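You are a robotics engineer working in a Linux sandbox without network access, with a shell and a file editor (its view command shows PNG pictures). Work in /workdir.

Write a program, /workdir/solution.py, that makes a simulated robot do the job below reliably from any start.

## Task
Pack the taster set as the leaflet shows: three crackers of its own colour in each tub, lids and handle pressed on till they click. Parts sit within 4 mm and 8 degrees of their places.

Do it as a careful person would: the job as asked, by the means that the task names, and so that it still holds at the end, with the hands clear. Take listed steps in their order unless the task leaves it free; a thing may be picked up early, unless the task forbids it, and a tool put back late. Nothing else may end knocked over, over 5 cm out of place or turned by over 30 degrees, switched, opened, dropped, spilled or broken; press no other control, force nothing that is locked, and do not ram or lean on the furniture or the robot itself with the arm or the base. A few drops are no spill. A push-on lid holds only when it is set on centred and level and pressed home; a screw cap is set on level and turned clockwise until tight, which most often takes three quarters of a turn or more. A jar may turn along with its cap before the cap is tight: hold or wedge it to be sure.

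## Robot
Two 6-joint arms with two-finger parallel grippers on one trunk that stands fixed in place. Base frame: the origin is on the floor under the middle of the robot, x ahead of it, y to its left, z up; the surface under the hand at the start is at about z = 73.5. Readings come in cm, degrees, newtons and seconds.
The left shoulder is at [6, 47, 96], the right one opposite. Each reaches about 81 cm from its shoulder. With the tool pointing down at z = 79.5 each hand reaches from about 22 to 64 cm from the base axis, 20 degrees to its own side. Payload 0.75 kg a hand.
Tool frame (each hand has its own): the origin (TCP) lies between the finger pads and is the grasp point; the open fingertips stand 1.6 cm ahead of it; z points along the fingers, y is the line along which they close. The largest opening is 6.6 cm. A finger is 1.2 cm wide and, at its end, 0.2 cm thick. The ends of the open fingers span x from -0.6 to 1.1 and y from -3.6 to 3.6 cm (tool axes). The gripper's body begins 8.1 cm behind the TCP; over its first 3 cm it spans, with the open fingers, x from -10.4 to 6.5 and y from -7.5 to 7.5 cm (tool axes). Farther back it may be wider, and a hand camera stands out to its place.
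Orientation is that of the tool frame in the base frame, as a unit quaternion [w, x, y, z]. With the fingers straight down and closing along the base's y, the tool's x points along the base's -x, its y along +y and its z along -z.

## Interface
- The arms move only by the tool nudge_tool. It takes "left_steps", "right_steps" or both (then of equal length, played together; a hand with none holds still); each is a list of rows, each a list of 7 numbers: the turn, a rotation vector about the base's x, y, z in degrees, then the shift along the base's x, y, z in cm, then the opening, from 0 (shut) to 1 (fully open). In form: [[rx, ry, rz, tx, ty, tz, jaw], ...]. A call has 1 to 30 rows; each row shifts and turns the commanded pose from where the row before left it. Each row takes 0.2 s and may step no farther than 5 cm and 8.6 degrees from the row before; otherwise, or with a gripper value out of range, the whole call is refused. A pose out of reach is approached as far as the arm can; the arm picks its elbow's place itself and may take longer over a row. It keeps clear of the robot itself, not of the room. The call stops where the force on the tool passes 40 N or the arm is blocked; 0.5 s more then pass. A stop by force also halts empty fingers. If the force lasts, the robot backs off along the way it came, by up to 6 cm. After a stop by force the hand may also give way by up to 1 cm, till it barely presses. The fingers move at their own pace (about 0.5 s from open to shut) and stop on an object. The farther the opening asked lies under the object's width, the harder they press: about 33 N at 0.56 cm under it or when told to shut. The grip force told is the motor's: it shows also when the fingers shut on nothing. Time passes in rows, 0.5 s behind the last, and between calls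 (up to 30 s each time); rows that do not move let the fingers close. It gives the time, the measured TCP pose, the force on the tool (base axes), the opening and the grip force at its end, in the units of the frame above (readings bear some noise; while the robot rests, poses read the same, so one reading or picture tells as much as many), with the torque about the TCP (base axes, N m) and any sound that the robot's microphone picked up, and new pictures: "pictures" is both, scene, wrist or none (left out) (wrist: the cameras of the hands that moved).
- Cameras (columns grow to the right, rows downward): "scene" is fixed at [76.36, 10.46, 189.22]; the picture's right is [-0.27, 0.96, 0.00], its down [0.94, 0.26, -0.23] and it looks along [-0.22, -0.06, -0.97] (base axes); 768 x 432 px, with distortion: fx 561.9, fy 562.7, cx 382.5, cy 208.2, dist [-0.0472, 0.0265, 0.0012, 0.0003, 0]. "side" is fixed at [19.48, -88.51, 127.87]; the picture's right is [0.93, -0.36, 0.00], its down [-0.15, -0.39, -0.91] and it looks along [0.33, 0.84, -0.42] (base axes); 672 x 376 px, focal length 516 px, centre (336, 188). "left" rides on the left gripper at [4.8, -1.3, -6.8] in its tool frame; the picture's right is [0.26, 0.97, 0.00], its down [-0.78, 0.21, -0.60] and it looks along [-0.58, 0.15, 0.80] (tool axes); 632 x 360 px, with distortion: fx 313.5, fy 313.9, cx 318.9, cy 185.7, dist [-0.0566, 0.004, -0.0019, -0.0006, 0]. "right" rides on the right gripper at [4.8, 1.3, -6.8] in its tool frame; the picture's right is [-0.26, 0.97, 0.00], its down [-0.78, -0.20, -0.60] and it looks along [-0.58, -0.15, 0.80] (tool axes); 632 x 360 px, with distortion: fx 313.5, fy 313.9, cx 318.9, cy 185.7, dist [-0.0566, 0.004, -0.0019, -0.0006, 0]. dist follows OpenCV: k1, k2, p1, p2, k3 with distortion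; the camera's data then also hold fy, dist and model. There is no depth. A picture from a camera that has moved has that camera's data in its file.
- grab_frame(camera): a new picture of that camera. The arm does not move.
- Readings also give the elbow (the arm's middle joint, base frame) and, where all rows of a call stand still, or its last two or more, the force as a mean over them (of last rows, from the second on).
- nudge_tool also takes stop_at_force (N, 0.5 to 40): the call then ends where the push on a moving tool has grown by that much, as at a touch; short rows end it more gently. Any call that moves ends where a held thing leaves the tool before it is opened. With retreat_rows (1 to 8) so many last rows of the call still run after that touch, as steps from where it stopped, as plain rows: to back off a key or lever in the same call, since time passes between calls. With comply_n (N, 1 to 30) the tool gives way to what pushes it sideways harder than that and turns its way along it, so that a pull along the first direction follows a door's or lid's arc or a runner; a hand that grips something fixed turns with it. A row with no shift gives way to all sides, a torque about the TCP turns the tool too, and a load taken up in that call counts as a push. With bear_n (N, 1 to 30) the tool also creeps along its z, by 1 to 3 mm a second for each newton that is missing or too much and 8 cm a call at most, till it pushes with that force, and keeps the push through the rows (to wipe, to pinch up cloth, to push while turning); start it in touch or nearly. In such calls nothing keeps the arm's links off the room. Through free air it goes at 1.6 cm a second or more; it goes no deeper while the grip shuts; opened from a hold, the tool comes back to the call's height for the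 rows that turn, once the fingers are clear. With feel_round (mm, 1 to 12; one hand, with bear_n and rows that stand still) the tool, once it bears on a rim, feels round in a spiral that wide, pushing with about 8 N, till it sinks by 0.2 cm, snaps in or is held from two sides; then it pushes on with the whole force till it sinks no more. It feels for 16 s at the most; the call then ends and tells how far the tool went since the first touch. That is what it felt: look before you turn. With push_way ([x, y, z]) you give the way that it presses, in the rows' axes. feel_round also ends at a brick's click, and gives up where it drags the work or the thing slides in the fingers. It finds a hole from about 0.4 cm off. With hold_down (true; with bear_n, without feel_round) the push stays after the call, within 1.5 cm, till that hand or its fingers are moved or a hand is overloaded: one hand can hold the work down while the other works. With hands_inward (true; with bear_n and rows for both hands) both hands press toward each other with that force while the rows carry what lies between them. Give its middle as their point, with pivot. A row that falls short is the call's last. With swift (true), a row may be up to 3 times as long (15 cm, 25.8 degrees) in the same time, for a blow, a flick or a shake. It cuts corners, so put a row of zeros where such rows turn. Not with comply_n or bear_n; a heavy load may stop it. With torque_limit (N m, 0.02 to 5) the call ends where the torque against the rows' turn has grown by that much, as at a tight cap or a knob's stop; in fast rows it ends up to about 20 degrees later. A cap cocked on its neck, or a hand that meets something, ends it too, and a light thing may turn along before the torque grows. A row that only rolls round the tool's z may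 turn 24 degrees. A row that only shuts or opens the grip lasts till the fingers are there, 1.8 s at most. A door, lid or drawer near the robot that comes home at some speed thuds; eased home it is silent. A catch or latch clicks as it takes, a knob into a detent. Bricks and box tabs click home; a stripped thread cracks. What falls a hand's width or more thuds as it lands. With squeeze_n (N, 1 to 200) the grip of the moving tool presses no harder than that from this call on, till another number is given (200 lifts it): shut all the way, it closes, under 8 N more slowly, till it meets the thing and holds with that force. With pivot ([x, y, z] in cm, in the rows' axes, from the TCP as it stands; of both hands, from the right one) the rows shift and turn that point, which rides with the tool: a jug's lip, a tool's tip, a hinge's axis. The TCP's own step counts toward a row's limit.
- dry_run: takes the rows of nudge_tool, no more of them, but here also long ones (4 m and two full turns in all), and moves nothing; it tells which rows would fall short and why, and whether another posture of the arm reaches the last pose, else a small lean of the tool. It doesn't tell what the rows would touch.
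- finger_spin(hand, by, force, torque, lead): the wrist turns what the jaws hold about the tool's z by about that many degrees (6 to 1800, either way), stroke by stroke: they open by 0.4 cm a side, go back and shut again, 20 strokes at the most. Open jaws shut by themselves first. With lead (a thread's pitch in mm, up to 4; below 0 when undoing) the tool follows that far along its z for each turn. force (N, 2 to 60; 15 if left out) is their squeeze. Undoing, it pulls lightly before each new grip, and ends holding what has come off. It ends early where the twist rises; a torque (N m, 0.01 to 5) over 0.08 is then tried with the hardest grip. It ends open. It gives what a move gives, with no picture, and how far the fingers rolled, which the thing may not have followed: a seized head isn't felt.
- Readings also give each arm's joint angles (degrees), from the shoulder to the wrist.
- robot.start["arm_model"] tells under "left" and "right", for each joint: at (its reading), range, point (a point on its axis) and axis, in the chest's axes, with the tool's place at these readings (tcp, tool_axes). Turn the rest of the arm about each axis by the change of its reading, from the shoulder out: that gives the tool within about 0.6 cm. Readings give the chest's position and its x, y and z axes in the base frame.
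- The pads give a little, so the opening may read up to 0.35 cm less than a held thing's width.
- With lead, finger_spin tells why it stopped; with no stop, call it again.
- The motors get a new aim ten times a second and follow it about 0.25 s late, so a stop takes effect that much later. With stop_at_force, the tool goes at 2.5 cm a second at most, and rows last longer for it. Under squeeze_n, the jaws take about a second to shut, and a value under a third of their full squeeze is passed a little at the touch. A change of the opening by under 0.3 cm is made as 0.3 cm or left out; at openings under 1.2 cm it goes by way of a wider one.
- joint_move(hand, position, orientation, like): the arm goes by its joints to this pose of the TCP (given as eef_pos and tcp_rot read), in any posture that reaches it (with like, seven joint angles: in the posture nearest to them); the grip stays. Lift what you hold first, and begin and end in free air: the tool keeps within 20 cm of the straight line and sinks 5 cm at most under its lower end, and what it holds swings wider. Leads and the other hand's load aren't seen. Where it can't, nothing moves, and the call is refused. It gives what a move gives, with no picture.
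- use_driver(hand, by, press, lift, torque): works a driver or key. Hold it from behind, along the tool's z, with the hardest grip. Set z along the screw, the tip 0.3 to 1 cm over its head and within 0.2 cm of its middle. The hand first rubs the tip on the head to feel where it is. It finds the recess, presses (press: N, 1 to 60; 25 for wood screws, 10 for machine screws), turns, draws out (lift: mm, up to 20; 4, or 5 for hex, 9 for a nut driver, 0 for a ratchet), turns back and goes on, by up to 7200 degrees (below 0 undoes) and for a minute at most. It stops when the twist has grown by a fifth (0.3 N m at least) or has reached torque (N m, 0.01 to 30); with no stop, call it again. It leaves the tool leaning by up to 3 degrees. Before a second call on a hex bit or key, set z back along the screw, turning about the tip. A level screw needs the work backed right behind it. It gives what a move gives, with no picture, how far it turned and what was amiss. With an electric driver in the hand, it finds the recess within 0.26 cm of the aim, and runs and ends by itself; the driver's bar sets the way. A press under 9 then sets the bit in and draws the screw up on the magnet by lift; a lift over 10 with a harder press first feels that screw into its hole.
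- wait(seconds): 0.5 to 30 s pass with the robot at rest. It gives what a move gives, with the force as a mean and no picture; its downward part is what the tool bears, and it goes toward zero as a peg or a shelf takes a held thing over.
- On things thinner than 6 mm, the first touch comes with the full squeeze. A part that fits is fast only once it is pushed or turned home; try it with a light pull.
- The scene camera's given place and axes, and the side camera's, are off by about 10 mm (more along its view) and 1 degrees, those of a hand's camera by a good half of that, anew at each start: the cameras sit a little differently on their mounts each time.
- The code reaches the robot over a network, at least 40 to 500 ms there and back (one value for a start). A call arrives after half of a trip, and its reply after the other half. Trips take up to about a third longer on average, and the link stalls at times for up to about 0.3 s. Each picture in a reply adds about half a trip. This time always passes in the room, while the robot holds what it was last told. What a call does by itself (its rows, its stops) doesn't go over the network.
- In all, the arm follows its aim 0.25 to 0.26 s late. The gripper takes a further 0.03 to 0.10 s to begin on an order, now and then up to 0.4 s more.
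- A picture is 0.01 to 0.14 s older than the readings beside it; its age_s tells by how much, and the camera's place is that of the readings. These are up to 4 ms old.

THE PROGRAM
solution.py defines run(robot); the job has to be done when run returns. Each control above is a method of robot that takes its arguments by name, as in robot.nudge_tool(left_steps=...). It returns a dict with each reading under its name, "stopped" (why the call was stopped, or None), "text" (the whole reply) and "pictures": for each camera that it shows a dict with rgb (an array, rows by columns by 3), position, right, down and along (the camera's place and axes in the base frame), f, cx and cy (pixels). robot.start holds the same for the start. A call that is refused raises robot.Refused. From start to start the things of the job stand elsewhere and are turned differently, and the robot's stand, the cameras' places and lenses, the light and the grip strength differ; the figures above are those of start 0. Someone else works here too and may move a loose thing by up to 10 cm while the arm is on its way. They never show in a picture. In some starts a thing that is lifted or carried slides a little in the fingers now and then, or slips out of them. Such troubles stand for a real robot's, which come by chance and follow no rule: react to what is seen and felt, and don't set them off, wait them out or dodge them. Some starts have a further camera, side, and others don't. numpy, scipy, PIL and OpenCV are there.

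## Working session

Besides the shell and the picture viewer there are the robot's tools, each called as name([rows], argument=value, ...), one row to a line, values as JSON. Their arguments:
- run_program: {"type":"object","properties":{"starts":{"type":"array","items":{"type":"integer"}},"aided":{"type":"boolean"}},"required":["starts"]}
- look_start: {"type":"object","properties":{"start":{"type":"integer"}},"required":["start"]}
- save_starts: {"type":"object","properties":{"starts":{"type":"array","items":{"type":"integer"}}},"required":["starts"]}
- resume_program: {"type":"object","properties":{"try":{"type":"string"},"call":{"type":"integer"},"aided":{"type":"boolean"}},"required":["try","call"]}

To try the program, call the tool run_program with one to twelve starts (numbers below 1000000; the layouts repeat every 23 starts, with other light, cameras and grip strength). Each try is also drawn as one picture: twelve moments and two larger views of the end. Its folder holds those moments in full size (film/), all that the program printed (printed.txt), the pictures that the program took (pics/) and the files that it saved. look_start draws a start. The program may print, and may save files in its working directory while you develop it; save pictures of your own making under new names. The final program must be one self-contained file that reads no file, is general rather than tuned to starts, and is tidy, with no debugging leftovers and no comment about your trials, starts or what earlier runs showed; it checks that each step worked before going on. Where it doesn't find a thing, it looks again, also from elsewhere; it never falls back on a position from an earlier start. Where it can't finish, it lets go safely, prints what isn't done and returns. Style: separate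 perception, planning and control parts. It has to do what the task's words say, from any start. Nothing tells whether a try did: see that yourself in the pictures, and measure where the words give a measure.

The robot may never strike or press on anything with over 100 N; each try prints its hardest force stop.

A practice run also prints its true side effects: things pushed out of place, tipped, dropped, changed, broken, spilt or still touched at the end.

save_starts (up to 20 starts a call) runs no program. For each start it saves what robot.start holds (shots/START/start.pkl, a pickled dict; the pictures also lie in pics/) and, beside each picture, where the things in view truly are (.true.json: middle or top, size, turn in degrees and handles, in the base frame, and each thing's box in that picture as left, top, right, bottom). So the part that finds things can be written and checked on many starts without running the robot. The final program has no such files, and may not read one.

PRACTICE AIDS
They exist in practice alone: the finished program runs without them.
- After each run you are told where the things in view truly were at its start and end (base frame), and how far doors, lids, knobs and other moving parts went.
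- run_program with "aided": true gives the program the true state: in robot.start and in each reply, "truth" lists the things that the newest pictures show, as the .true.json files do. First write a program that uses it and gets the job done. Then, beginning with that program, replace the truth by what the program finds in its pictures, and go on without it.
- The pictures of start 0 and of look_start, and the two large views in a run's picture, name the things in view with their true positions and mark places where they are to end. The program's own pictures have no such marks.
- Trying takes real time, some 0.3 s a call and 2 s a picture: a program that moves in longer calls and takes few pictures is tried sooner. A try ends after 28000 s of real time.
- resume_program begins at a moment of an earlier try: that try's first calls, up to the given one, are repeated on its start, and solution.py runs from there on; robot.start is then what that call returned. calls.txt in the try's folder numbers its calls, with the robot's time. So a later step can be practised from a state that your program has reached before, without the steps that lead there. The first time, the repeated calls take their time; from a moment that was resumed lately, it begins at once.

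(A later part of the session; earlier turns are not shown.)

```bash
cd /workdir && wc -l src/* && cat src/10_geometry.py
```

```text
   255 src/10_geometry.py
   774 src/20_perception.py
   392 src/30_planning.py
   208 src/40_control.py
   475 src/50_job.py
  2104 total
"""Packs the taster set: tubs into the carrier, crackers into the tubs, then lids and handle.

Lengths are in cm and angles in radians unless a name says otherwise.  Poses are 4 x 4 matrices.
The file has five parts: geometry, perception, planning, control and the job itself.
"""
import itertools
from collections import namedtuple
from functools import partial

import cv2
import numpy as np
from scipy.spatial.transform import Rotation

# ======================================================================================
# Geometry: poses, the arms' kinematics and the sizes of the parts
# ======================================================================================

DEG = np.pi / 180
TABLE = 73.5
UP = np.array([0.0, 0.0, 1.0])
SIDES = ("left", "right")
OTHER = {"left": "right", "right": "left"}
OUTWARD = {"left": 1, "right": -1}


def unit(v):
    v = np.asarray(v, float)
    return v / (np.linalg.norm(v, axis=-1, keepdims=True) + 1e-12)


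def wrap(angle):
    return (angle + np.pi) % (2 * np.pi) - np.pi


def turn(vector):
    """Rotation matrix of a rotation vector."""
    return cv2.Rodrigues(np.asarray(vector, float))[0]


def turn_vector(matrix):
    return Rotation.from_matrix(matrix[:3, :3]).as_rotvec()


def about_y(angle):
    c, s = np.cos(angle), np.sin(angle)
    return np.array([[c, 0, s], [0, 1, 0], [-s, 0, c]])


def about_z(angle):
    c, s = np.cos(angle), np.sin(angle)
    return np.array([[c, -s, 0], [s, c, 0], [0, 0, 1]])


def pose(place=(0, 0, 0), axes=None):
    out = np.eye(4)
    out[:3, 3] = place
    if axes is not None:
        out[:3, :3] = axes
    return out


def inverse(frame):
    return pose(-frame[:3, :3].T @ frame[:3, 3], frame[:3, :3].T)


def apply(frame, points):
    return np.asarray(points, float) @ frame[:3, :3].T + frame[:3, 3]


def shifted(frame, shift):
    return pose(frame[:3, 3] + shift, frame[:3, :3])


def raised(frame, height):
    return shifted(frame, UP * height)


def nudged(frame, step):
    """The frame shifted by step[:3] and turned about its origin by step[3:], in outer axes."""
    return pose(frame[:3, 3] + step[:3], turn(step[3:]) @ frame[:3, :3])


def difference(frame, other):
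    """The step that takes `other` to `frame`."""
    return np.r_[frame[:3, 3] - other[:3, 3], turn_vector(frame[:3, :3] @ other[:3, :3].T)]


def strides(start, goal, length, angle):
    """Evenly spaced poses on the straight way to the goal, no farther apart than a length and an angle."""
    step = difference(goal, start)
    count = int(max(1, np.ceil(np.linalg.norm(step[:3]) / length), np.ceil(np.linalg.norm(step[3:]) / angle)))
    return [nudged(start, step * (k + 1) / count) for k in range(count)]


def heading(frame):
    return np.arctan2(frame[1, 0], frame[0, 0])


def tilt(frame):
    return np.arccos(np.clip(frame[2, 2], -1, 1))


def standing(x, y, yaw=0.0, z=TABLE):
    return pose((x, y, z), about_z(yaw))


def righted(frame):
    """The frame turned about its origin, the shortest way, till it stands upright."""
    return nudged(frame, np.r_[0, 0, 0, unit(np.cross(frame[:3, 2], UP)) * tilt(frame)])


def gap(a, b):
    """Distance between two frames as seen from above."""
    return np.linalg.norm(a[:2, 3] - b[:2, 3])


SHOULDER = {"left": np.array([6.0, 47.0, 96.0]), "right": np.array([6.0, -47.0, 96.0])}
UPPER_ARM = np.array([5.955, 0.0, 30.0])
FOREARM = 30.0
WRIST_TO_TCP = 19.96
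TOOL_DOWN = np.diag([-1.0, 1.0, -1.0])


def links(side, q):
    """Joint axes, a point on each, and the tool's pose, for six joint angles."""
    upper = about_z(q[0]) @ about_y(q[1])
    fore = upper @ about_y(q[2])
    rolled = fore @ about_z(q[3])
    hand = rolled @ about_y(q[4]) @ about_z(q[5])
    elbow = SHOULDER[side] + upper @ UPPER_ARM
    wrist = elbow + fore[:, 2] * FOREARM
    axes = np.array([UP, upper[:, 1], upper[:, 1], fore[:, 2], rolled[:, 1], hand[:, 2]])
    points = np.array([SHOULDER[side], SHOULDER[side], elbow, wrist, wrist, wrist])
    return axes, points, pose(wrist + hand[:, 2] * WRIST_TO_TCP, hand)


def forward(side, q):
    return links(side, q)[2]


def wrist_reach(side, tool):
    return np.linalg.norm(tool[:3, 3] - tool[:3, 2] * WRIST_TO_TCP - SHOULDER[side])


def joints_for(side, tool):
    """Joint angles (elbow up) for a tool pose; a pose too far away gives the stretched arm."""
    wrist = tool[:3, 3] - tool[:3, 2] * WRIST_TO_TCP - SHOULDER[side]
    upper, crook = np.linalg.norm(UPPER_ARM), np.arctan2(UPPER_ARM[0], UPPER_ARM[2])
    bend = np.arccos(np.clip((wrist @ wrist - upper ** 2 - FOREARM ** 2) / (2 * upper * FOREARM), -1, 1))
    waist = np.arctan2(wrist[1], wrist[0])
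    shoulder = (np.arctan2(np.hypot(*wrist[:2]), wrist[2]) - crook
                - np.arctan2(FOREARM * np.sin(bend), upper + FOREARM * np.cos(bend)))
    m = (about_z(waist) @ about_y(shoulder + bend + crook)).T @ tool[:3, :3]
    return np.array([waist, shoulder, bend + crook, np.arctan2(m[1, 2], m[0, 2]),
                     np.arccos(np.clip(m[2, 2], -1, 1)), np.arctan2(m[2, 1], -m[2, 0])])


def gravity_torques(side, q):
    """What the arm's own weight asks of each joint, in N m."""
    axes, points, tool = links(side, q)
    shoulder, elbow, wrist = points[1:4]
    masses = ((0.79, 0.3 * shoulder + 0.7 * elbow, 2), (0.32, 0.65 * elbow + 0.35 * wrist, 3),
              (0.41, 0.15 * elbow + 0.85 * wrist, 4), (0.11, wrist + tool[:3, 2] * 4.7, 5),
              (0.75, wrist + tool[:3, :3] @ [-1.5, 0, 10], 6))
    torques = np.zeros(6)
    for mass, centre, count in masses:
        lever = centre - points[:count]
        torques[:count] += 0.0981 * mass * (lever[:, 0] * axes[:count, 1] - lever[:, 1] * axes[:count, 0])
    return torques


JOINT_STIFFNESS = np.array([300.0, 300.0, 280.0, 45.0, 55.0, 45.0])
JOINT_SAG = np.array([0, 0.125, 0.125, 0.45, 0.3, 0]) * DEG
JOINT_FRICTION = np.array([0.05, 0.19, 0.16, 0.16, 0.21, 0.13]) * DEG
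FRICTION_GROWTH = 0.064 * DEG


def command_for(side, q, ways):
    """The pose to command so that joints going these ways (-1 to 1) get to `q` despite weight and friction."""
    torques = gravity_torques(side, q)
    return forward(side, q - JOINT_SAG * torques + ways * (JOINT_FRICTION + FRICTION_GROWTH * np.abs(torques)))


def give(side, tool, point, force):
    """The step by which the soft joints let the tool yield to a force at a point."""
    axes, points, _ = links(side, joints_for(side, tool))
    angles = np.cross(axes, point - points) @ force / 100 / JOINT_STIFFNESS
    return angles @ np.c_[np.cross(axes, tool[:3, 3] - points), axes]


class ArmModel:
    """Links an arm's readings to where its hand and camera really are."""

    def __init__(self, side):
        self.side = side
        self.offsets = np.zeros(6)
        self.flex = np.zeros(6)
        self.mount = np.eye(4)

    def true_pose(self, q):
        return forward(self.side, q + self.offsets + self.flex * gravity_torques(self.side, q))

    def readings_for(self, tool):
        q = joints_for(self.side, tool) - self.offsets
        return q - self.flex * gravity_torques(self.side, q)


def read_joints(reply, side):
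    """Joint angles from the tool's read pose, which is finer than the joint readings."""
    w, x, y, z = reply[side + "_tcp_rot"]
    return joints_for(side, pose(reply[side + "_eef_pos"], Rotation.from_quat([x, y, z, w]).as_matrix()))


COLOURS = ("green", "orange", "red")

# The carrier's frame lies on the table under its middle; x runs from the green socket to the red.
PLATE = (13.2, 4.16, 0.7)
SOCKET_X = {"green": -7.23, "orange": 0.0, "red": 7.23}
RING_OUTER, RING_INNER, RING_TOP = 2.896, 2.414, 2.4
DISC_RADIUS = 2.0
BOSS_X, BOSS_OUTER, BOSS_INNER, BOSS_TOP = 11.85, 1.034, 0.52, 2.44

# Tubs, lids and crackers have their frames in the middle of their undersides.
TUB_HEIGHT, TUB_RADIUS, TUB_FOOT, TUB_FLOOR = 7.17, 2.57, 2.15, 0.4
TUB_RIM = (2.513, 7.19)
TUB_BAND = ((2.478, 4.97), (2.53, 6.12))
LID_HEIGHT, LID_RADIUS, LID_OVERLAP = 1.15, 2.85, 0.75
CRACKER_HEIGHT, CRACKER_RADIUS = 1.65, 1.5
CRACKER_PROFILE = ((0.62, 0.05), (1.06, 0.25), (1.47, 0.75), (1.47, 0.85), (1.06, 1.35), (0.62, 1.55))
TRAY_FLOOR = TABLE + 0.4
LID_ON_TUB = pose(UP * (TUB_HEIGHT - LID_OVERLAP))
CRACKER_IN_MOUTH = pose(UP * (TUB_HEIGHT - 0.45))

# The handle's frame lies midway between the ends of its legs, with x along the bar.
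HANDLE_HEIGHT, HANDLE_RADIUS, HANDLE_BEND = 11.3, 0.47, 2.25
HANDLE_GRIP, GRIP_CORNER = (4.2, 0.75, 0.64), 0.2
PEGS = np.array([[-BOSS_X, 0, 0], [BOSS_X, 0, 0]])
STAND = (13.47, 2.42, 0.8)
HANDLE_IN_STAND = 0.84

# Each thing's rough shape, as upright posts along its x axis: x, radius and height.
SHAPES = {"tub": [(0, TUB_RADIUS, TUB_HEIGHT)],
          "lid": [(0, LID_RADIUS, LID_HEIGHT)],
          "cracker": [(0, CRACKER_RADIUS, CRACKER_HEIGHT)],
          "carrier": [(x, 4.5, PLATE[2]) for x in np.linspace(-10, 10, 9)]
          + [(x, RING_OUTER, RING_TOP) for x in SOCKET_X.values()] + [(x, BOSS_OUTER, BOSS_TOP) for x in PEGS[:, 0]],
          "handle": [(x, 0.8, HANDLE_HEIGHT + HANDLE_GRIP[2]) for x in np.linspace(-BOSS_X, BOSS_X, 21)],
          "stand": [(x, 2.6, STAND[2]) for x in np.linspace(-12, 12, 11)] + [(x, 1.1, 1.9) for x in PEGS[:, 0]]}

# A finger in tool axes: its end, and how its edges run per cm toward the wrist.
TIP_Z, TIP_FRONT, TIP_BACK, TIP_THICKNESS = 1.7, 0.87, -0.11, 0.228
PAD_X = (TIP_FRONT + TIP_BACK) / 2
OUTER_EDGE = np.array([0.204, 0.427, -1.0])
INNER_EDGE = np.array([-0.362, 0.1, -1.0])
FULL_OPENING = 6.6
```

```bash
cd /workdir && sed -n 1,420p src/20_perception.py
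```

```text
# ======================================================================================
# Perception: pictures, edge fits, calibration and finding the parts
# ======================================================================================

HUES = {"green": (85, 155), "orange": (13, 31), "red": (-9, 12), "pink": (-50, -10), "wood": (22, 44),
        "table": (65, 200)}
TINTS = {"green": (-0.75, 0.45, -0.5), "orange": (0.75, -0.05, -0.7), "red": (0.8, -0.5, -0.3),
         "pink": (0.65, -0.75, 0.1), "dark": (-0.58, -0.58, -0.58), "clear": (0.55, 0.3, 0.75),
         "green band": (-0.77, 0.1, -0.63), "orange band": (0.2, -0.4, -0.89), "red band": (0.25, -0.77, -0.58)}


def sample(image, pixels):
    """Bilinear samples of an image at an array of (column, row) pairs."""
    pixels = np.asarray(pixels, np.float32)
    grid = pixels.reshape(-1, pixels.shape[-2], 2)
    out = cv2.remap(image, grid[..., 0], grid[..., 1], cv2.INTER_LINEAR, borderMode=cv2.BORDER_REPLICATE)
    return out.reshape(pixels.shape[:-1] + image.shape[2:])


def told_camera(picture):
    """The camera's pose as the robot tells it."""
    u, _, vt = np.linalg.svd(np.array([picture["right"], picture["down"], picture["along"]], float).T)
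    return pose(picture["position"], u @ vt)


class View:
    """A picture with its lens, the camera's pose and a map of what the robot itself hides."""

    def __init__(self, picture, frame):
        self.rgb = np.asarray(picture["rgb"], np.float32)
        self.height, self.width = self.rgb.shape[:2]
        self.focal = np.array([picture["f"], picture.get("fy", picture["f"])])
        self.centre = np.array([picture["cx"], picture["cy"]])
        self.lens = np.array(picture.get("dist", np.zeros(5)), float)
        self.frame = frame
        self.hue, self.saturation, self.value = cv2.split(
            cv2.cvtColor(cv2.GaussianBlur(self.rgb, (0, 0), 0.8) / 255, cv2.COLOR_RGB2HSV))
        self.hue[self.hue > 240] -= 360
        self.hidden = np.zeros(self.value.shape, np.uint8)

    @property
    def eye(self):
        return self.frame[:3, 3]

    def pixels(self, local):
        """Where points given in the camera's own axes show in the picture."""
        depth = np.maximum(local[..., 2], 1e-2)
        x, y = local[..., 0] / depth, local[..., 1] / depth
        k1, k2, p1, p2, k3 = self.lens
        r2 = np.minimum(x * x + y * y, 3.0)
        gain = 1 + r2 * (k1 + r2 * (k2 + r2 * k3))
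        return np.stack([x * gain + 2 * p1 * x * y + p2 * (r2 + 2 * x * x),
                         y * gain + p1 * (r2 + 2 * y * y) + 2 * p2 * x * y], -1) * self.focal + self.centre

    def project(self, points):
        return self.pixels((np.asarray(points) - self.eye) @ self.frame[:3, :3])

    def within(self, pixels, margin=0):
        return np.all((pixels > margin) & (pixels < [self.width - 1 - margin, self.height - 1 - margin]), -1)

    def clear(self, pixels):
        return self.within(pixels) & (sample(self.hidden, pixels) == 0)

    def purity(self, colour):
        """The saturation where the picture has a colour, and zero elsewhere."""
        low, high = HUES[colour]
        return self.saturation * ((self.hue > low) & (self.hue < high) & (self.value > 0.1))

    def coloured(self, colour, least=0.36):
        return (self.purity(colour) > least).astype(np.float32)

    def hide_robot(self, breadth):
        """Marks black patches at least `breadth` pixels across as hidden."""
        black = ((self.value < 0.27) & (self.saturation * self.value < 0.06)).astype(np.uint8)
        self.hidden |= cv2.morphologyEx(black, cv2.MORPH_OPEN, np.ones((breadth, breadth), np.uint8))

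    def hide(self, points):
        """Marks what lies behind a solid with these corners as hidden."""
        hull = cv2.convexHull(np.round(self.project(points)).astype(np.int32))
        cv2.fillConvexPoly(self.hidden, hull, 1)


class WristView(View):
    """A hand camera's picture; its pose follows the arm's calibration."""

    def __init__(self, reply, model):
        super().__init__(reply["pictures"][model.side], None)
        self.model = model
        self.q = read_joints(reply, model.side)
        self.opening = reply[model.side + "_gripper_width"]
        self.refresh()
        for side in (-1, 1):
            tip = np.array([TIP_FRONT, self.opening / 2, TIP_Z])
            outer, back = tip + [0, TIP_THICKNESS, 0], tip + [TIP_BACK - TIP_FRONT, 0, 0]
            corners = np.array([outer + 6 * OUTER_EDGE, outer + 3 * OUTER_EDGE, outer, tip, back,
                                back + 3 * INNER_EDGE, back + 6.5 * INNER_EDGE]) * [1, side, 1]
            outline = self.project(apply(self.tool, corners))
            below = [[outline[-1, 0], 2000], [outline[0, 0] + side * 600, 2000], outline[0] + [side * 600, 0]]
            cv2.fillPoly(self.hidden, [np.round(np.vstack([outline, below])).astype(np.int32)], 1)
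        self.hidden = cv2.dilate(self.hidden, np.ones((5, 5), np.uint8))

    def refresh(self):
        self.tool = self.model.true_pose(self.q)
        self.frame = self.tool @ self.model.mount


# ---- Fitting a part's edges to pictures ----

class Edges:
    """Points along edges of a part, in its own frame.

    `tint` is the way the colour changes on crossing the edge toward `inside`; without it any
    change counts.  With `width` the points lie on a line of that width and tint instead.  A
    `shaded` part is told from what is behind it by its colour alone, however dark that is.
    """

    def __init__(self, points, tangents, keep=slice(None), tint=None, inside=(0, 0, 0), width=0.0, shaded=False):
        self.points, self.tangents = points[keep], tangents[keep]
        self.inside = np.broadcast_to(np.asarray(inside, float), points.shape)[keep]
        self.tint, self.width, self.shaded = tint, width, shaded


def circle(radius, z, count, x=0.0):
    angle = (np.arange(count) + 0.5) * 2 * np.pi / count
    out = np.c_[np.cos(angle), np.sin(angle), np.zeros(count)]
    return radius * out + [x, 0, z], np.cross(UP, out)


def segment(start, end, count):
    start, end = np.asarray(start, float), np.asarray(end, float)
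    return start + np.outer((np.arange(count) + 0.5) / count, end - start), np.tile(unit(end - start), (count, 1))


def joined(pieces):
    return tuple(np.vstack(part) for part in zip(*pieces))


def faces_eye(points, tangents, eye):
    """Whether the upright wall under a counter-clockwise edge is turned toward the eye."""
    return np.sum((eye - points) * np.cross(tangents, UP), 1) > 0


def behind_wall(points, eye, x, inner, outer, low, high):
    """Whether an upright tube at (x, 0) lies between each point and the eye."""
    rays = eye - points
    along = (np.linspace(low, high, 12) - points[:, 2:]) / rays[:, 2:]
    radius = np.hypot(points[:, :1] + along * rays[:, :1] - x, points[:, 1:2] + along * rays[:, 1:2])
    ahead = along > 1e-3
    return (np.where(ahead, radius, np.inf).min(1) < outer) & (np.where(ahead, radius, -np.inf).max(1) > inner)


def find_edges(view, frame, edges, reach):
    """Looks across each edge point, `reach` pixels either way.

    Returns the points that were found, their pixels, the normals there and their weights, and the
    number of points that were open to view.
    """
    nothing = np.zeros((0, 3)), np.zeros((0, 2)), np.zeros((0, 2)), np.zeros(0), 0
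    if not len(edges.points):
        return nothing
    world = apply(frame, edges.points)
    pixels = view.project(world)
    tangent = unit(view.project(apply(frame, edges.points + 0.01 * edges.tangents)) - pixels)
    normal = tangent[:, ::-1] * [-1, 1]
    inward = view.project(apply(frame, edges.points + 0.02 * (edges.inside - edges.points))) - pixels
    normal *= np.where(np.sum(normal * inward, 1) < 0, -1, 1)[:, None]
    ends = pixels[:, None] + np.linspace(-1, 1, 5)[:, None] * normal[:, None] * min(reach, 6)
    seen = view.clear(ends).all(1)
    if not seen.any():
        return nothing
    points, pixels, tangent, normal = edges.points[seen], pixels[seen], tangent[seen], normal[seen]

    flank = 3
    if edges.width:
        flank += int(round(edges.width * view.focal[0] / np.linalg.norm(world.mean(0) - view.eye))) + 1
    offsets = np.arange(-2 * reach - flank, 2 * reach + flank + 1) / 2
    line = pixels[:, None] + offsets[:, None] * normal[:, None]
    image = view.rgb
    if edges.shaded:
        solid = cv2.morphologyEx(view.purity(edges.tint), cv2.MORPH_CLOSE, np.ones((5, 5), np.uint8))
        image = np.clip(solid, 0.3, 0.65)[..., None] * np.float32(TINTS[edges.tint]) * 200
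    profile = sum(sample(image, line + along * tangent[:, None]) for along in (-1, 0, 1)) / 3

    def at(shift):
        return profile[:, flank + shift:len(offsets) - flank + shift]

    if edges.width:
        middle = (at(-1) + at(0) + at(1)) / 3
        sides = np.stack([middle - at(-flank), middle - at(flank)]) @ TINTS[edges.tint]
        strength = 2 * sides.mean(0) + 2 * sides.min(0)
    else:
        change = at(2) + at(1) - at(-1) - at(-2)
        strength = np.linalg.norm(change, axis=-1) if edges.tint is None else change @ TINTS[edges.tint]
    offsets = offsets[flank:-flank]
    peak = (strength[:, 1:-1] >= strength[:, :-2]) & (strength[:, 1:-1] >= strength[:, 2:])
    best = np.argmax(peak * strength[:, 1:-1] * np.exp(-0.4 * (offsets[1:-1] / reach) ** 2), 1)
    rows = np.arange(len(points))
    before, top, after = (strength[rows, best + k] for k in range(3))
    offset = offsets[best + 1] + 0.25 * np.clip((before - after) / np.minimum(before - 2 * top + after, -1e-6), -1, 1)
    found = peak[rows, best] & (top > 12)
    return (points[found], (pixels + offset[:, None] * normal)[found], normal[found],
            np.clip(top[found] / 50, 0, 1), len(points))


class Fit:
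    """A fitted pose, what the edges alone tell of it, and how many edge points agree with it."""

    def __init__(self, frame, information, agreeing, open_to_view):
        self.frame, self.information, self.agreeing = frame, information, agreeing
        self.share = agreeing / max(open_to_view, 1)

    def good(self, points, share):
        return self.agreeing >= points and self.share >= share


FREE = np.r_[[3.0] * 3, [0.2] * 3]
UPRIGHT = np.array([3.0, 3.0, 0.2, 1e-5, 1e-5, 0.2])


def fit_edges(views, guess, outline, spread, reaches=(8, 5, 3, 2)):
    """Moves a part from `guess` till its edges match the views.

    `outline(eye)` lists the edges seen from a point of the part's frame; `spread` says how far
    the guess may be off in each of the six ways.
    """
    frame, prior = guess, np.diag(1 / np.square(spread))
    for reach in reaches:
        marks = [(view, *find_edges(view, frame, edges, reach))
                 for view in views for edges in outline(apply(inverse(frame), view.eye))]
        open_to_view = sum(mark[-1] for mark in marks)
        marks = [mark for mark in marks if len(mark[1])]
        if not marks:
            return Fit(frame, np.zeros((6, 6)), 0, open_to_view)
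        weight = np.concatenate([mark[4] for mark in marks])

        def misses(candidate):
            return np.concatenate([np.sum((view.project(apply(candidate, points)) - pixels) * normals, 1)
                                   for view, points, pixels, normals, _, _ in marks])

        miss = misses(frame)
        slope = np.stack([(misses(nudged(frame, step)) - miss) / 1e-4 for step in np.eye(6) * 1e-4], 1)
        off, step = difference(frame, guess), np.zeros(6)
        for scale in np.geomspace(reach, max(reach / 5, 0.5), 8):
            robust = weight / (1 + ((miss + slope @ step) / scale) ** 2)
            information = (slope.T * robust) @ slope / max(reach / 2, 1.0) ** 2
            pull = (slope.T * robust) @ miss / max(reach / 2, 1.0) ** 2
            step = -np.linalg.solve(information + prior, pull + prior @ off)
        frame = nudged(frame, step)
    return Fit(frame, information, int(np.sum(np.abs(misses(frame)) < 0.6 * reaches[-1])), open_to_view)


def finger_edges(opening):
    pieces = []
    for side in (-1, 1):
        flip = np.array([1, side, 1])
        front = np.array([TIP_FRONT, opening / 2 + 0.015, TIP_Z])
        back, outer = front + [TIP_BACK - TIP_FRONT, 0, 0], front + [0, TIP_THICKNESS, 0]
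        lines = ((outer + 0.15 * OUTER_EDGE, outer + 4 * OUTER_EDGE, 30),
                 (0.85 * front + 0.15 * back, 0.15 * front + 0.85 * back, 10),
                 (back + 0.15 * INNER_EDGE, back + 5 * INNER_EDGE, 30))
        pieces.append(Edges(*joined(segment(a * flip, b * flip, n) for a, b, n in lines), tint="dark",
                            inside=(0, side * (opening / 2 + 0.5), -0.5)))
    return pieces


def carrier_edges(eye, filled=()):
    """The carrier's edges in sight of the eye, with tubs standing in the `filled` sockets."""
    length, width, top = PLATE
    corners = [(-length, -width), (length, -width), (length, width), (-length, width)]
    pieces = []
    for k in range(4):
        points, tangents = segment(corners[k] + (top,), corners[(k + 1) % 4] + (top,), (50, 16)[k % 2])
        patched = (k == 0) & (np.abs((points[:, 0] + 3.6) % 7.2 - 3.6) < 2.2) & (np.abs(points[:, 0]) < 10)
        keep = ~patched & ~faces_eye(points, tangents, eye)
        pieces.append((points[keep], tangents[keep]))
    rim = joined(pieces)
    pieces = []
    for colour, x in SOCKET_X.items():
        pieces += [circle(RING_OUTER, RING_TOP, 32, x), segment((x - 2, -3.18, top), (x + 2, -3.18, top), 10)]
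        pieces += [segment((x + end, -3.2, top), (x + end, -4.1, top), 4) for end in (-2.01, 2.01)]
        if colour not in filled:
            pieces += [circle(RING_INNER, RING_TOP, 32, x), circle(DISC_RADIUS, top, 40, x)]
    for x in (-BOSS_X, BOSS_X):
        pieces += [circle(BOSS_OUTER, BOSS_TOP, 12, x), circle(BOSS_INNER, BOSS_TOP, 10, x)]

    def in_sight(points):
        hidden = np.zeros(len(points), bool)
        for colour, x in SOCKET_X.items():
            hidden |= behind_wall(points, eye, x, RING_INNER - 0.1, RING_OUTER + 0.1, top, RING_TOP - 0.01)
            if colour in filled:
                hidden |= behind_wall(points, eye, x, 0, TUB_RADIUS + 0.2, RING_TOP, TUB_HEIGHT + 1.2)
        for x in (-BOSS_X, BOSS_X):
            hidden |= behind_wall(points, eye, x, 0, BOSS_OUTER + 0.1, top, BOSS_TOP - 0.01)
        return ~hidden

    details = joined(pieces)
    return [Edges(*rim, in_sight(rim[0]), "pink"), Edges(*details, in_sight(details[0]))]


def lid_edges(eye, colour):
    """The lid's outline: of each of its two rims, the part that lies beyond the other."""
    pieces = []
    for radius, z, way in ((LID_RADIUS - 0.035, LID_HEIGHT, 1), (LID_RADIUS, 0, -1)):
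        points, tangents = circle(radius, z, 72)
        keep = faces_eye(points, tangents, eye) != (way * (eye[2] - z) > 0)
        pieces.append((points[keep], tangents[keep]))
    return [Edges(*joined(pieces), tint=colour, inside=(0, 0, LID_HEIGHT / 2))]


def tub_edges(eye, colour):
    """The bright rim and both edges of the band, which also shows through the wall."""
    pieces = [Edges(*circle(*TUB_RIM, 72), tint="clear", width=0.12)]
    for (radius, z), way in zip(TUB_BAND, (1, -1)):
        points, tangents = circle(radius, z, 60)
        breadth = np.sum(unit(eye - points) * np.cross(tangents, UP), 1)
        pieces.append(Edges(points, tangents, np.abs(breadth) > 0.15, colour + " band", points + way * UP))
    return pieces


def cracker_edges(eye, colour):
    points = np.vstack([circle(radius, z, 48)[0] for radius, z in CRACKER_PROFILE])
    middle = UP * CRACKER_HEIGHT / 2
    ray = unit(middle - eye)
    across = unit(np.cross(ray, [0.6, 0.8, 0]))
    outward = circle(1, 0, 40)[0][:, :2] @ [across, np.cross(ray, across)]
    flat = (points - eye) / ((points - eye) @ ray)[:, None]
    return [Edges(points[np.argmax(flat @ outward.T, 0)], np.cross(ray, outward), tint=colour, inside=middle, shaded=True)]


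def handle_edges(eye, sunk=0.0):
    """The handle's outline, without the lowest `sunk` cm of its legs."""
    length, half_width, half_height = HANDLE_GRIP
    angle = (np.arange(8) + 0.5) * np.pi / 16
    x, z = BOSS_X - HANDLE_BEND, HANDLE_HEIGHT - HANDLE_BEND
    pieces = []
    for end in (-1, 1):
        pieces += [segment((end * BOSS_X, 0, sunk + 0.5), (end * BOSS_X, 0, z), 24),
                   segment((end * x, 0, HANDLE_HEIGHT), (end * (length + 0.5), 0, HANDLE_HEIGHT), 12),
                   (np.c_[end * (x + HANDLE_BEND * np.cos(angle)), 0 * angle, z + HANDLE_BEND * np.sin(angle)],
                    np.c_[-end * np.sin(angle), 0 * angle, np.cos(angle)])]
    middle, tangents = joined(pieces)
    across = unit(np.cross(tangents, eye - middle)) * HANDLE_RADIUS
    pieces = [Edges(middle + way * across, tangents, tint="pink", inside=middle) for way in (-1, 1)]
    middle, tangents = segment((0.4 - length, 0, HANDLE_HEIGHT), (length - 0.4, 0, HANDLE_HEIGHT), 20)
    across = unit(np.cross(tangents, eye - middle))
    corner = np.sign(across) * [0, half_width - GRIP_CORNER, half_height - GRIP_CORNER] + GRIP_CORNER * across
    return pieces + [Edges(middle + way * corner, tangents, tint="pink", inside=middle) for way in (-1, 1)]


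def stand_edges(eye):
    length, width, top = STAND
    corners = [(-length, -width, top), (length, -width, top), (length, width, top), (-length, width, top)]
    points, tangents = joined(segment(corners[k], corners[(k + 1) % 4], (40, 10)[k % 2]) for k in range(4))
    points[faces_eye(points, tangents, eye), 2] = 0.16
    return [Edges(points, tangents, tint="orange", inside=(0, 0, top / 2))]


# ---- Calibration ----

def find_mount(reply, side):
    """The hand camera's pose in the tool's frame, from the outlines of the open fingers."""
    picture = reply["pictures"][side]
    told = inverse(forward(side, read_joints(reply, side))) @ told_camera(picture)
    view = View(picture, told)
    edges = finger_edges(reply[side + "_gripper_width"])
    dark = cv2.GaussianBlur((view.value < 0.28).astype(np.float32), (0, 0), 3)
    shifts = np.array(list(itertools.product(np.arange(-1.8, 1.81, 0.2), repeat=3)))
    score = 0
    for finger in edges:
        inward = unit(np.cross(finger.tangents, finger.points - view.eye)) * 0.15
        inward *= np.sign(np.sum(inward * (finger.inside - finger.points), 1))[:, None]
        for way in (1, -1):
            score = score + way * sample(dark, view.project(finger.points + way * inward + shifts[:, None])).sum(1)
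    view.frame = shifted(told, -shifts[np.argmax(score)])
    fit = fit_edges([view], np.eye(4), lambda eye: edges, np.r_[[0.6] * 3, [0.6 * DEG] * 3], (12, 8, 4, 2, 2))
    return inverse(fit.frame) @ view.frame if fit.good(70, 0.6) else None


class Calibration:
    """Learns the arms' joint offsets and flex from pictures of the carrier lying on the table."""

    OFFSET_SPREAD = np.array([1.0, 1.0, 1.0, 2.5, 2.5, 2.5]) * DEG
    FLEX_SPREAD = np.array([1e-3, 0.04, 0.08, 0.35, 0.3, 1e-3]) * DEG
    WOBBLE = np.r_[[0.03] * 3, [0.1 * DEG] * 3]

    def __init__(self, models):
        self.models = models
        self.places = []
        self.sightings = []

    @property
    def carrier(self):
        return standing(*self.places[-1])

    def add(self, view, fit):
        """Takes in a sighting.  One that is farther off than the arm can be wrong is of a new place."""
        doubt = 1.0 if sum(sighting[0] is view.model for sighting in self.sightings) > 2 else 3.5
        if (not self.places or gap(fit.frame, self.carrier) > 1.5 * doubt
                or abs(wrap(heading(fit.frame) - heading(self.carrier))) > 3.5 * DEG * doubt):
            self.places.append(np.r_[fit.frame[:2, 3], heading(fit.frame)])
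        covariance = np.linalg.inv(fit.information / 6 + np.diag(1 / FREE ** 2)) + np.diag(self.WOBBLE ** 2)
        self.sightings.append((view.model, view.q, inverse(view.frame) @ fit.frame, len(self.places) - 1,
                               np.linalg.cholesky(np.linalg.inv(covariance)).T))
        self.solve()

    def solve(self):
        models = list(self.models.values())

        def misses(x):
            for model, values in zip(models, x[:24].reshape(2, 12)):
                model.offsets = values[:6] * self.OFFSET_SPREAD
                model.flex = values[6:] * self.FLEX_SPREAD
            places = [standing(*place) for place in x[24:].reshape(-1, 3)]
            return np.concatenate([x[:24]] + [
                weights @ difference(model.true_pose(q) @ model.mount @ seen, places[place])
                for model, q, seen, place, weights in self.sightings])

        x = np.concatenate([np.r_[model.offsets / self.OFFSET_SPREAD, model.flex / self.FLEX_SPREAD]
```

```bash
cd /workdir && sed -n 420,774p src/20_perception.py
```

```text
        x = np.concatenate([np.r_[model.offsets / self.OFFSET_SPREAD, model.flex / self.FLEX_SPREAD]
                            for model in models] + self.places)
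        for _ in range(2):
            miss = misses(x)
            slope = np.stack([(misses(x + step) - miss) / 1e-5 for step in np.eye(len(x)) * 1e-5], 1)
            weight = np.ones(len(miss))
            for _ in range(8):
                step = -np.linalg.solve((slope.T * weight) @ slope + 1e-6 * np.eye(len(x)), (slope.T * weight) @ miss)
                weight[24:] = 1 / np.hypot(1, (miss + slope @ step)[24:] / 2)
            x = x + step
        self.places = list(x[24:].reshape(-1, 3))
        return misses(x)[24:].reshape(-1, 6)


# ---- Searching the table ----

WORK_AREA = (np.array([18.0, -62.0]), np.array([82.0, 62.0]))
FARTHEST = 74.5


def around(frame, distance):
    return frame[:2, 3] - distance, frame[:2, 3] + distance


class TableMap:
    """Views laid flat onto a level plane, as a grid of cells over an area and a border round it."""

    def __init__(self, views, z, area, border, cell):
        self.views, self.cell = views, cell
        x, y = np.meshgrid(*(np.arange(low - border, high + border, cell) for low, high in zip(*area)), indexing="ij")
        self.points = np.stack([x, y, np.full(x.shape, z)], -1)
        self.inside = np.all((self.points[..., :2] > area[0]) & (self.points[..., :2] < area[1]), -1)
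        self.pixels = [view.project(self.points) for view in views]
        self.weights = []
        for view, pixels in zip(views, self.pixels):
            distance = np.linalg.norm(self.points - view.eye, axis=-1)
            self.weights.append((view.clear(pixels) & (view.eye[2] - z > 0.2 * distance)) / distance ** 4)
        self.seen = (sum(self.weights) > 0).astype(np.float32)

    def share(self, colour, least=0.36):
        """How much of each cell shows a colour, with the nearer views counting more."""
        shown = sum(sample(view.coloured(colour, least), pixels) * weight
                    for view, pixels, weight in zip(self.views, self.pixels, self.weights))
        return (shown / (sum(self.weights) + 1e-20)).astype(np.float32)

    def banded(self, colour):
        """How much more of a colour each cell shows than the places above and below it."""
        total, weights = 0, 1e-20
        for view, pixels, weight in zip(self.views, self.pixels, self.weights):
            vivid = np.clip((view.purity(colour) - 0.2) / 0.3, 0, 1)
            beside = np.maximum(*(sample(vivid, view.project(self.points + UP * rise)) for rise in (-1.3, 1.3)))
            weight = weight * np.minimum(1 - unit(self.points - view.eye)[..., 2] ** 2, 0.4) ** 2
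            total, weights = total + weight * np.maximum(sample(vivid, pixels) - beside, 0), weights + weight
        return (total / weights).astype(np.float32)

    def stencil(self, radius, yaw=0.0):
        """How far each cell of a square lies from its middle, along and across a heading."""
        steps = np.arange(-np.ceil(radius / self.cell), np.ceil(radius / self.cell) + 1) * self.cell
        x, y = np.meshgrid(steps, steps, indexing="ij")
        return x * np.cos(yaw) + y * np.sin(yaw), y * np.cos(yaw) - x * np.sin(yaw)

    def mean(self, layer, stencil):
        """The mean of a layer under a stencil, for every cell; it fades where little was seen."""
        stencil = (stencil / stencil.sum()).astype(np.float32)
        total, seen = (cv2.filter2D(image, -1, stencil, borderType=cv2.BORDER_CONSTANT) for image in (layer, self.seen))
        return total / np.maximum(seen, 0.65)

    def best(self, score, yaw=0.0):
        cell = np.unravel_index(np.argmax(np.where(self.inside, score, -9)), score.shape)
        return float(score[cell]), standing(*self.points[cell][:2], yaw)


def first(pair):
    return pair[0]


def any_of(results):
    """The first of some results that is not None."""
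    return next((result for result in results if result is not None), None)


def search_carrier(views, area, last=None):
    """The score (up to 1) and pose of the best match for the carrier, headed much like `last` if given."""
    headings = np.arange(0, 360, 4) * DEG if last is None else heading(last) + np.arange(-48, 49, 4) * DEG
    flat = TableMap(views, TABLE + PLATE[2], area, 16, 0.4)
    pink = flat.share("pink", 0.28)
    discs = {colour: flat.mean(flat.share(colour) - 0.5 * pink, np.hypot(*flat.stencil(1.6)) < 1.6) for colour in COLOURS}
    matches = []
    for yaw in headings:
        along, across = flat.stencil(15.5, yaw)
        beyond = np.maximum(np.abs(along) - PLATE[0], np.abs(across) - PLATE[1])
        sockets = np.min([np.hypot(along - x, across) for x in SOCKET_X.values()], 0) < RING_INNER
        score = 0.75 * (flat.mean(pink, (beyond < 0) & ~sockets) - flat.mean(pink, (beyond > 0.4) & (beyond < 2)))
        for colour, x in SOCKET_X.items():
            cells = np.round(np.array([np.cos(yaw), np.sin(yaw)]) * x / flat.cell).astype(int)
            score += np.roll(discs[colour], -cells, (0, 1)) / 12
        matches.append(flat.best(score, yaw))
    return max(matches, key=first)


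def search_stand(views, area):
    """The score and pose of the best match for the handle's stand; its x points to the left."""
    flat = TableMap(views, TABLE + STAND[2], area, 16, 0.4)
    wood = flat.share("wood")
    matches = []
    for yaw in np.arange(0, 180, 4) * DEG:
        along, across = flat.stencil(15.5, yaw)
        beyond = np.maximum(np.abs(along) - STAND[0], np.abs(across) - STAND[1])
        matches.append(flat.best(flat.mean(wood, beyond < 0) - flat.mean(wood, (beyond > 0.4) & (beyond < 2)), yaw))
    return max(matches, key=first)


# A round part shows its colour at a height, between two radii, and none of it beyond a third.
Look = namedtuple("Look", "height inner outer blank least_score edges reaches")
LOOKS = {"tub": Look(5.55, 2.2, 2.75, 3.8, 0.05, tub_edges, (16, 10, 6, 3, 2)),
         "lid": Look(0.8, 0.0, 2.6, 3.8, 0.55, lid_edges, (16, 10, 6, 3, 2)),
         "cracker": Look(1.2, 0.0, 1.3, 2.2, 0.45, cracker_edges, (14, 10, 7, 5))}
HANDLE_REACHES = (16, 10, 6, 3, 2)


class Part:
    """A thing on the table; `frame` is where it was last seen."""

    def __init__(self, kind, colour):
        self.kind, self.colour, self.frame = kind, colour, None
        self.shape = np.array(SHAPES[kind])
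        self.radius, self.height = self.shape[:, 1:].max(0)
        self.packed, self.failures = False, 0

    def __str__(self):
        return f"{self.colour} {self.kind}"

    def fit(self, views, guess, spread):
        if self.kind == "handle":
            return fit_edges(views, guess, handle_edges, spread, HANDLE_REACHES)
        look = LOOKS[self.kind]
        return fit_edges(views, guess, partial(look.edges, colour=self.colour), spread, look.reaches)

    def corners(self):
        """Points round the part's outside, in its own frame."""
        return np.vstack([circle(radius, z, 12, x)[0] for x, radius, top in self.shape for z in (0, top / 2, top)])


def search_parts(views, kind, colour, area):
    """Poses of what looks like a part of this kind and colour, the best match first."""
    look = LOOKS[kind]
    flat = TableMap(views, TABLE + look.height, area, 5, 0.25)
    layer = flat.banded(colour) if kind == "tub" else flat.share(colour)
    radius = np.hypot(*flat.stencil(look.blank + 0.7))
    score = flat.mean(layer, (radius >= look.inner) & (radius < look.outer))
    score -= 1.5 * flat.mean(layer, (radius > look.blank) & (radius < look.blank + 0.7))
    if look.inner:
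        score -= flat.mean(layer, radius < 1.2)
    score = cv2.GaussianBlur(score, (0, 0), 0.8)
    matches = []
    while len(matches) < 8 and flat.best(score)[0] > look.least_score:
        matches.append(flat.best(score)[1])
        score[np.linalg.norm(flat.points[..., :2] - matches[-1][:2, 3], axis=-1) < look.blank + 0.5] = -9
    return matches


def floor_under(view, frame):
    """The height of what a cracker lies on, told by the colour round it: table, carrier or tray."""
    ring = view.project(apply(standing(*frame[:2, 3]), circle(2.3, 0.4, 24)[0]))
    ring = ring[view.clear(ring)]
    if len(ring):
        for colour, least, z in (("table", 0.05, TABLE), ("pink", 0.28, TABLE + PLATE[2])):
            if sample(view.coloured(colour, least), ring).mean() > 0.5:
                return z
    return TRAY_FLOOR


def confirm(views, part, guess):
    """The exact pose of a part that stands near the guess, if one of the nearest views shows it."""
    middle = apply(guess, circle(part.radius, part.height, 12)[0])
    showing = [view for view in views if view.clear(view.project(middle)).mean() > 0.4]
    for view in sorted(showing, key=lambda view: np.linalg.norm(view.eye - guess[:3, 3]))[:3]:
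        spread = UPRIGHT
        if part.kind == "cracker":
            guess, spread = standing(*guess[:2, 3], z=floor_under(view, guess)), np.r_[1, 1, 0.06, 1e-5, 1e-5, 1e-5]
        fit = part.fit([view], guess, spread)
        if fit.good(50 if part.kind == "tub" else 18, 0.55) and gap(fit.frame, guess) < 2.5:
            return fit.frame
    return None


def locate_carrier(view, guess, filled):
    """The carrier's fit in a view, if it lies within about a hand's width of the guess."""
    edges = partial(carrier_edges, filled=filled)
    fit = fit_edges([view], guess, edges, np.r_[[0.5] * 3, [1.5 * DEG] * 3])
    if not fit.good(40, 0.8):
        match = search_carrier([view], around(guess, 13), guess if filled else None)[1]
        fit = max(fit, fit_edges([view], match, edges, FREE, (12, 8, 5, 3, 2, 2)), key=lambda fit: fit.share)
    return fit if fit.good(40, 0.65) else None


def locate_held(views, part, tool, held):
    """A part's pose in the frame of the tool that holds it; it may have slid or turned since `held`."""
    if part.kind == "cracker":
        fit = part.fit(views, tool @ held, np.r_[0.5, 0.5, 0.08, [3 * DEG] * 3])
        return inverse(tool) @ fit.frame if fit.good(8, 0.6) else held
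    shift, twist, points, sure = {"tub": (1.0, 8, 30, 0.75), "lid": (1.0, 3, 30, 0.75), "handle": (0.6, 2, 60, 0.65)}[part.kind]
    spread = np.r_[[shift] * 3, [twist * DEG] * 3]
    fit = part.fit(views, tool @ held, spread)
    if not fit.good(points, sure):
        pad = pose((PAD_X, 0, TIP_Z - 0.5))
        slips = [pad @ pose((x, 0, z), about_y(angle * DEG)) @ inverse(pad)
                 for x, z, angle in itertools.product((0, -0.7, 0.7), (0, 0.7), range(-42, 43, 7))]
        other = max((part.fit(views, tool @ slip @ held, spread) for slip in slips), key=lambda fit: fit.agreeing)
        if other.agreeing > 1.15 * fit.agreeing:
            fit = other
    return inverse(tool) @ fit.frame if fit.good(points, 0.5) else None


def locate_seated(view, tub, socket):
    """The pose of a tub that stands in its socket, where it has a little play."""
    fit = tub.fit([view], socket, np.r_[0.4, 0.4, 0.06, [0.7 * DEG] * 3])
    return fit.frame if fit.good(40, 0.55) and gap(fit.frame, socket) < 0.9 else None


def locate_on_tub(view, lid, tub):
    """The pose of a lid that lies on a tub standing at `tub`, be it askew."""
    fit = lid.fit([view], tub @ LID_ON_TUB, np.r_[0.5, 0.5, 0.15, [2 * DEG] * 3])
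    top = view.project(apply(fit.frame, np.vstack([circle(radius, LID_HEIGHT, 16)[0] for radius in (0.8, 1.6, 2.4)])))
    top = top[view.clear(top)]
    covered = len(top) > 16 and sample(view.coloured(lid.colour), top).mean() > 0.6
    return fit.frame if covered and fit.good(20, 0.45) and gap(fit.frame, tub) < 1.5 else None


def locate_standing_handle(views, guess, sunk):
    """The pose of the handle, whose legs stand `sunk` deep in holes."""
    fit = fit_edges(views, guess, partial(handle_edges, sunk=sunk), UPRIGHT, HANDLE_REACHES)
    return fit.frame if fit.good(60, 0.55) else None


def locate_over_carrier(views, tools, bench, held):
    """The carrier's pose, and the handle's in the tool that held it while the views were taken.

    Each camera is first set right by the carrier, so that the two agree far better than either
    agrees with the arms.
    """
    edges = partial(carrier_edges, filled=COLOURS)
    fit = fit_edges(views, bench.carrier.frame, edges, np.r_[0.5, 0.5, 0.03, 1e-4, 1e-4, 0.02])
    if not fit.good(100, 0.65):
        return None, None
    for view, tool in zip(views, tools):
        own = fit_edges([view], fit.frame, edges, np.r_[[0.08] * 3, [0.15 * DEG] * 3], (4, 3, 2))
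        view.frame = inverse(tool) @ fit.frame @ inverse(own.frame) @ view.frame
    return fit.frame, locate_held(views, bench.handle, np.eye(4), held)


class Bench:
    """What is known of the things on the table."""

    def __init__(self):
        self.carrier, self.handle, self.stand = Part("carrier", "pink"), Part("handle", "pink"), Part("stand", "wood")
        self.tubs = {colour: Part("tub", colour) for colour in COLOURS}
        self.lids = {colour: Part("lid", colour) for colour in COLOURS}
        self.crackers = [Part("cracker", colour) for _ in range(3) for colour in COLOURS]
        self.clutter = None

    @property
    def parts(self):
        return [*self.tubs.values(), *self.crackers, *self.lids.values()]

    @property
    def things(self):
        return [thing for thing in (self.carrier, self.handle, self.stand, *self.parts) if thing.frame is not None]

    @property
    def loose(self):
        return [part for part in self.parts if part.frame is not None and not part.packed]

    @property
    def complete(self):
        """Whether the place of every thing is known."""
        return self.stand.frame is not None and all(part.frame is not None for part in self.parts)

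    @property
    def filled(self):
        return [colour for colour, tub in self.tubs.items() if tub.packed]

    def socket(self, colour):
        return self.carrier.frame @ pose((SOCKET_X[colour], 0, PLATE[2]))

    def moving_with(self, thing):
        """A thing and, if it is the carrier, all that is packed in it."""
        return [other for other in self.things if other is thing or other.packed and thing is self.carrier]

    def move(self, thing, frame):
        for other in self.moving_with(thing):
            if other is not thing:
                other.frame = frame @ inverse(thing.frame) @ other.frame
        thing.frame = frame

    def could_be(self, part, frame):
        """Whether a match is in reach, and not a piece of the carrier, the stand, the leaflet or another part."""
        if min(gap(frame, pose(shoulder)) for shoulder in SHOULDER.values()) > FARTHEST:
            return False
        x, y, _ = np.abs(apply(inverse(self.carrier.frame), frame[:3, 3]))
        if part.kind == "cracker":
            taken = min(np.hypot(x - at, y) for at in SOCKET_X.values()) < RING_OUTER + 0.6
        else:
            taken = x < PLATE[0] and y < PLATE[1]
        if self.stand.frame is not None:
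            along, ahead, _ = apply(inverse(self.stand.frame), frame[:3, 3])
            taken |= abs(along) < STAND[0] and ahead < STAND[1]
        return not taken and all(other is part or gap(other.frame, frame) > other.radius + 1 for other in self.loose)

    def pick_out(self, views, part, matches):
        """The pose of the first match that turns out to be the part."""
        return any_of(confirm(views, part, match) for match in matches if self.could_be(part, match))

    def find_again(self, view, part):
        """The pose of a loose part in a close view, at or round its last place."""
        if part.kind == "lid" and part.frame[2, 3] > TABLE + TUB_HEIGHT / 2:
            return locate_on_tub(view, part, self.tubs[part.colour].frame)
        matches = search_parts([view], part.kind, part.colour, around(part.frame, 12))
        return self.pick_out([view], part, sorted(matches, key=partial(gap, part.frame)) + [part.frame])

    def check_sockets(self, views):
        """Notes which tubs stand in their sockets.  Gives the poses of the lids that lie loose on them."""
        laid = {}
        for colour in COLOURS:
            tub, lid, socket = self.tubs[colour], self.lids[colour], self.socket(colour)
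            if tub.packed and not lid.packed:
                laid[lid] = any_of(locate_on_tub(view, lid, socket) for view in views)
            if laid.get(lid) is None and not lid.packed:
                tub.frame = any_of(locate_seated(view, tub, socket) for view in views)
                tub.packed = tub.frame is not None
        return {lid: frame for lid, frame in laid.items() if frame is not None}

    def take_stock(self, views, known):
        """Enters the loose things, from `known` poses or the views, and maps what else covers the table."""
        score, stand = search_stand(views, WORK_AREA)
        if score > 0.5:
            self.stand.frame = stand
            if self.handle.frame is None:
                self.handle.frame = raised(stand, HANDLE_IN_STAND)
        for part in self.parts:
            if not part.packed:
                part.frame = known.get(part)
        missing = [part for part in self.parts if part.frame is None]
        matches = {key: search_parts(views, *key, WORK_AREA) for key in {(part.kind, part.colour) for part in missing}}
        for part in sorted(missing, key=lambda part: -part.radius):
            part.frame = self.pick_out(views, part, matches[part.kind, part.colour])
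        for view in views:
            view.hide_robot(17)
        flat = TableMap(views, TABLE + 0.3, WORK_AREA, 0, 1.5)
        cells = flat.points[(flat.share("table", 0.05) < 0.35) & (flat.seen > 0)]
        keep = (np.abs(apply(inverse(self.carrier.frame), cells))[:, :2] - PLATE[:2]).max(1) > 3
        for part in self.parts:
            if part.frame is not None and part.kind != "cracker":
                keep &= np.linalg.norm(cells[:, :2] - part.frame[:2, 3], axis=1) > part.radius + part.height + 1
        self.clutter = cells[keep]
```

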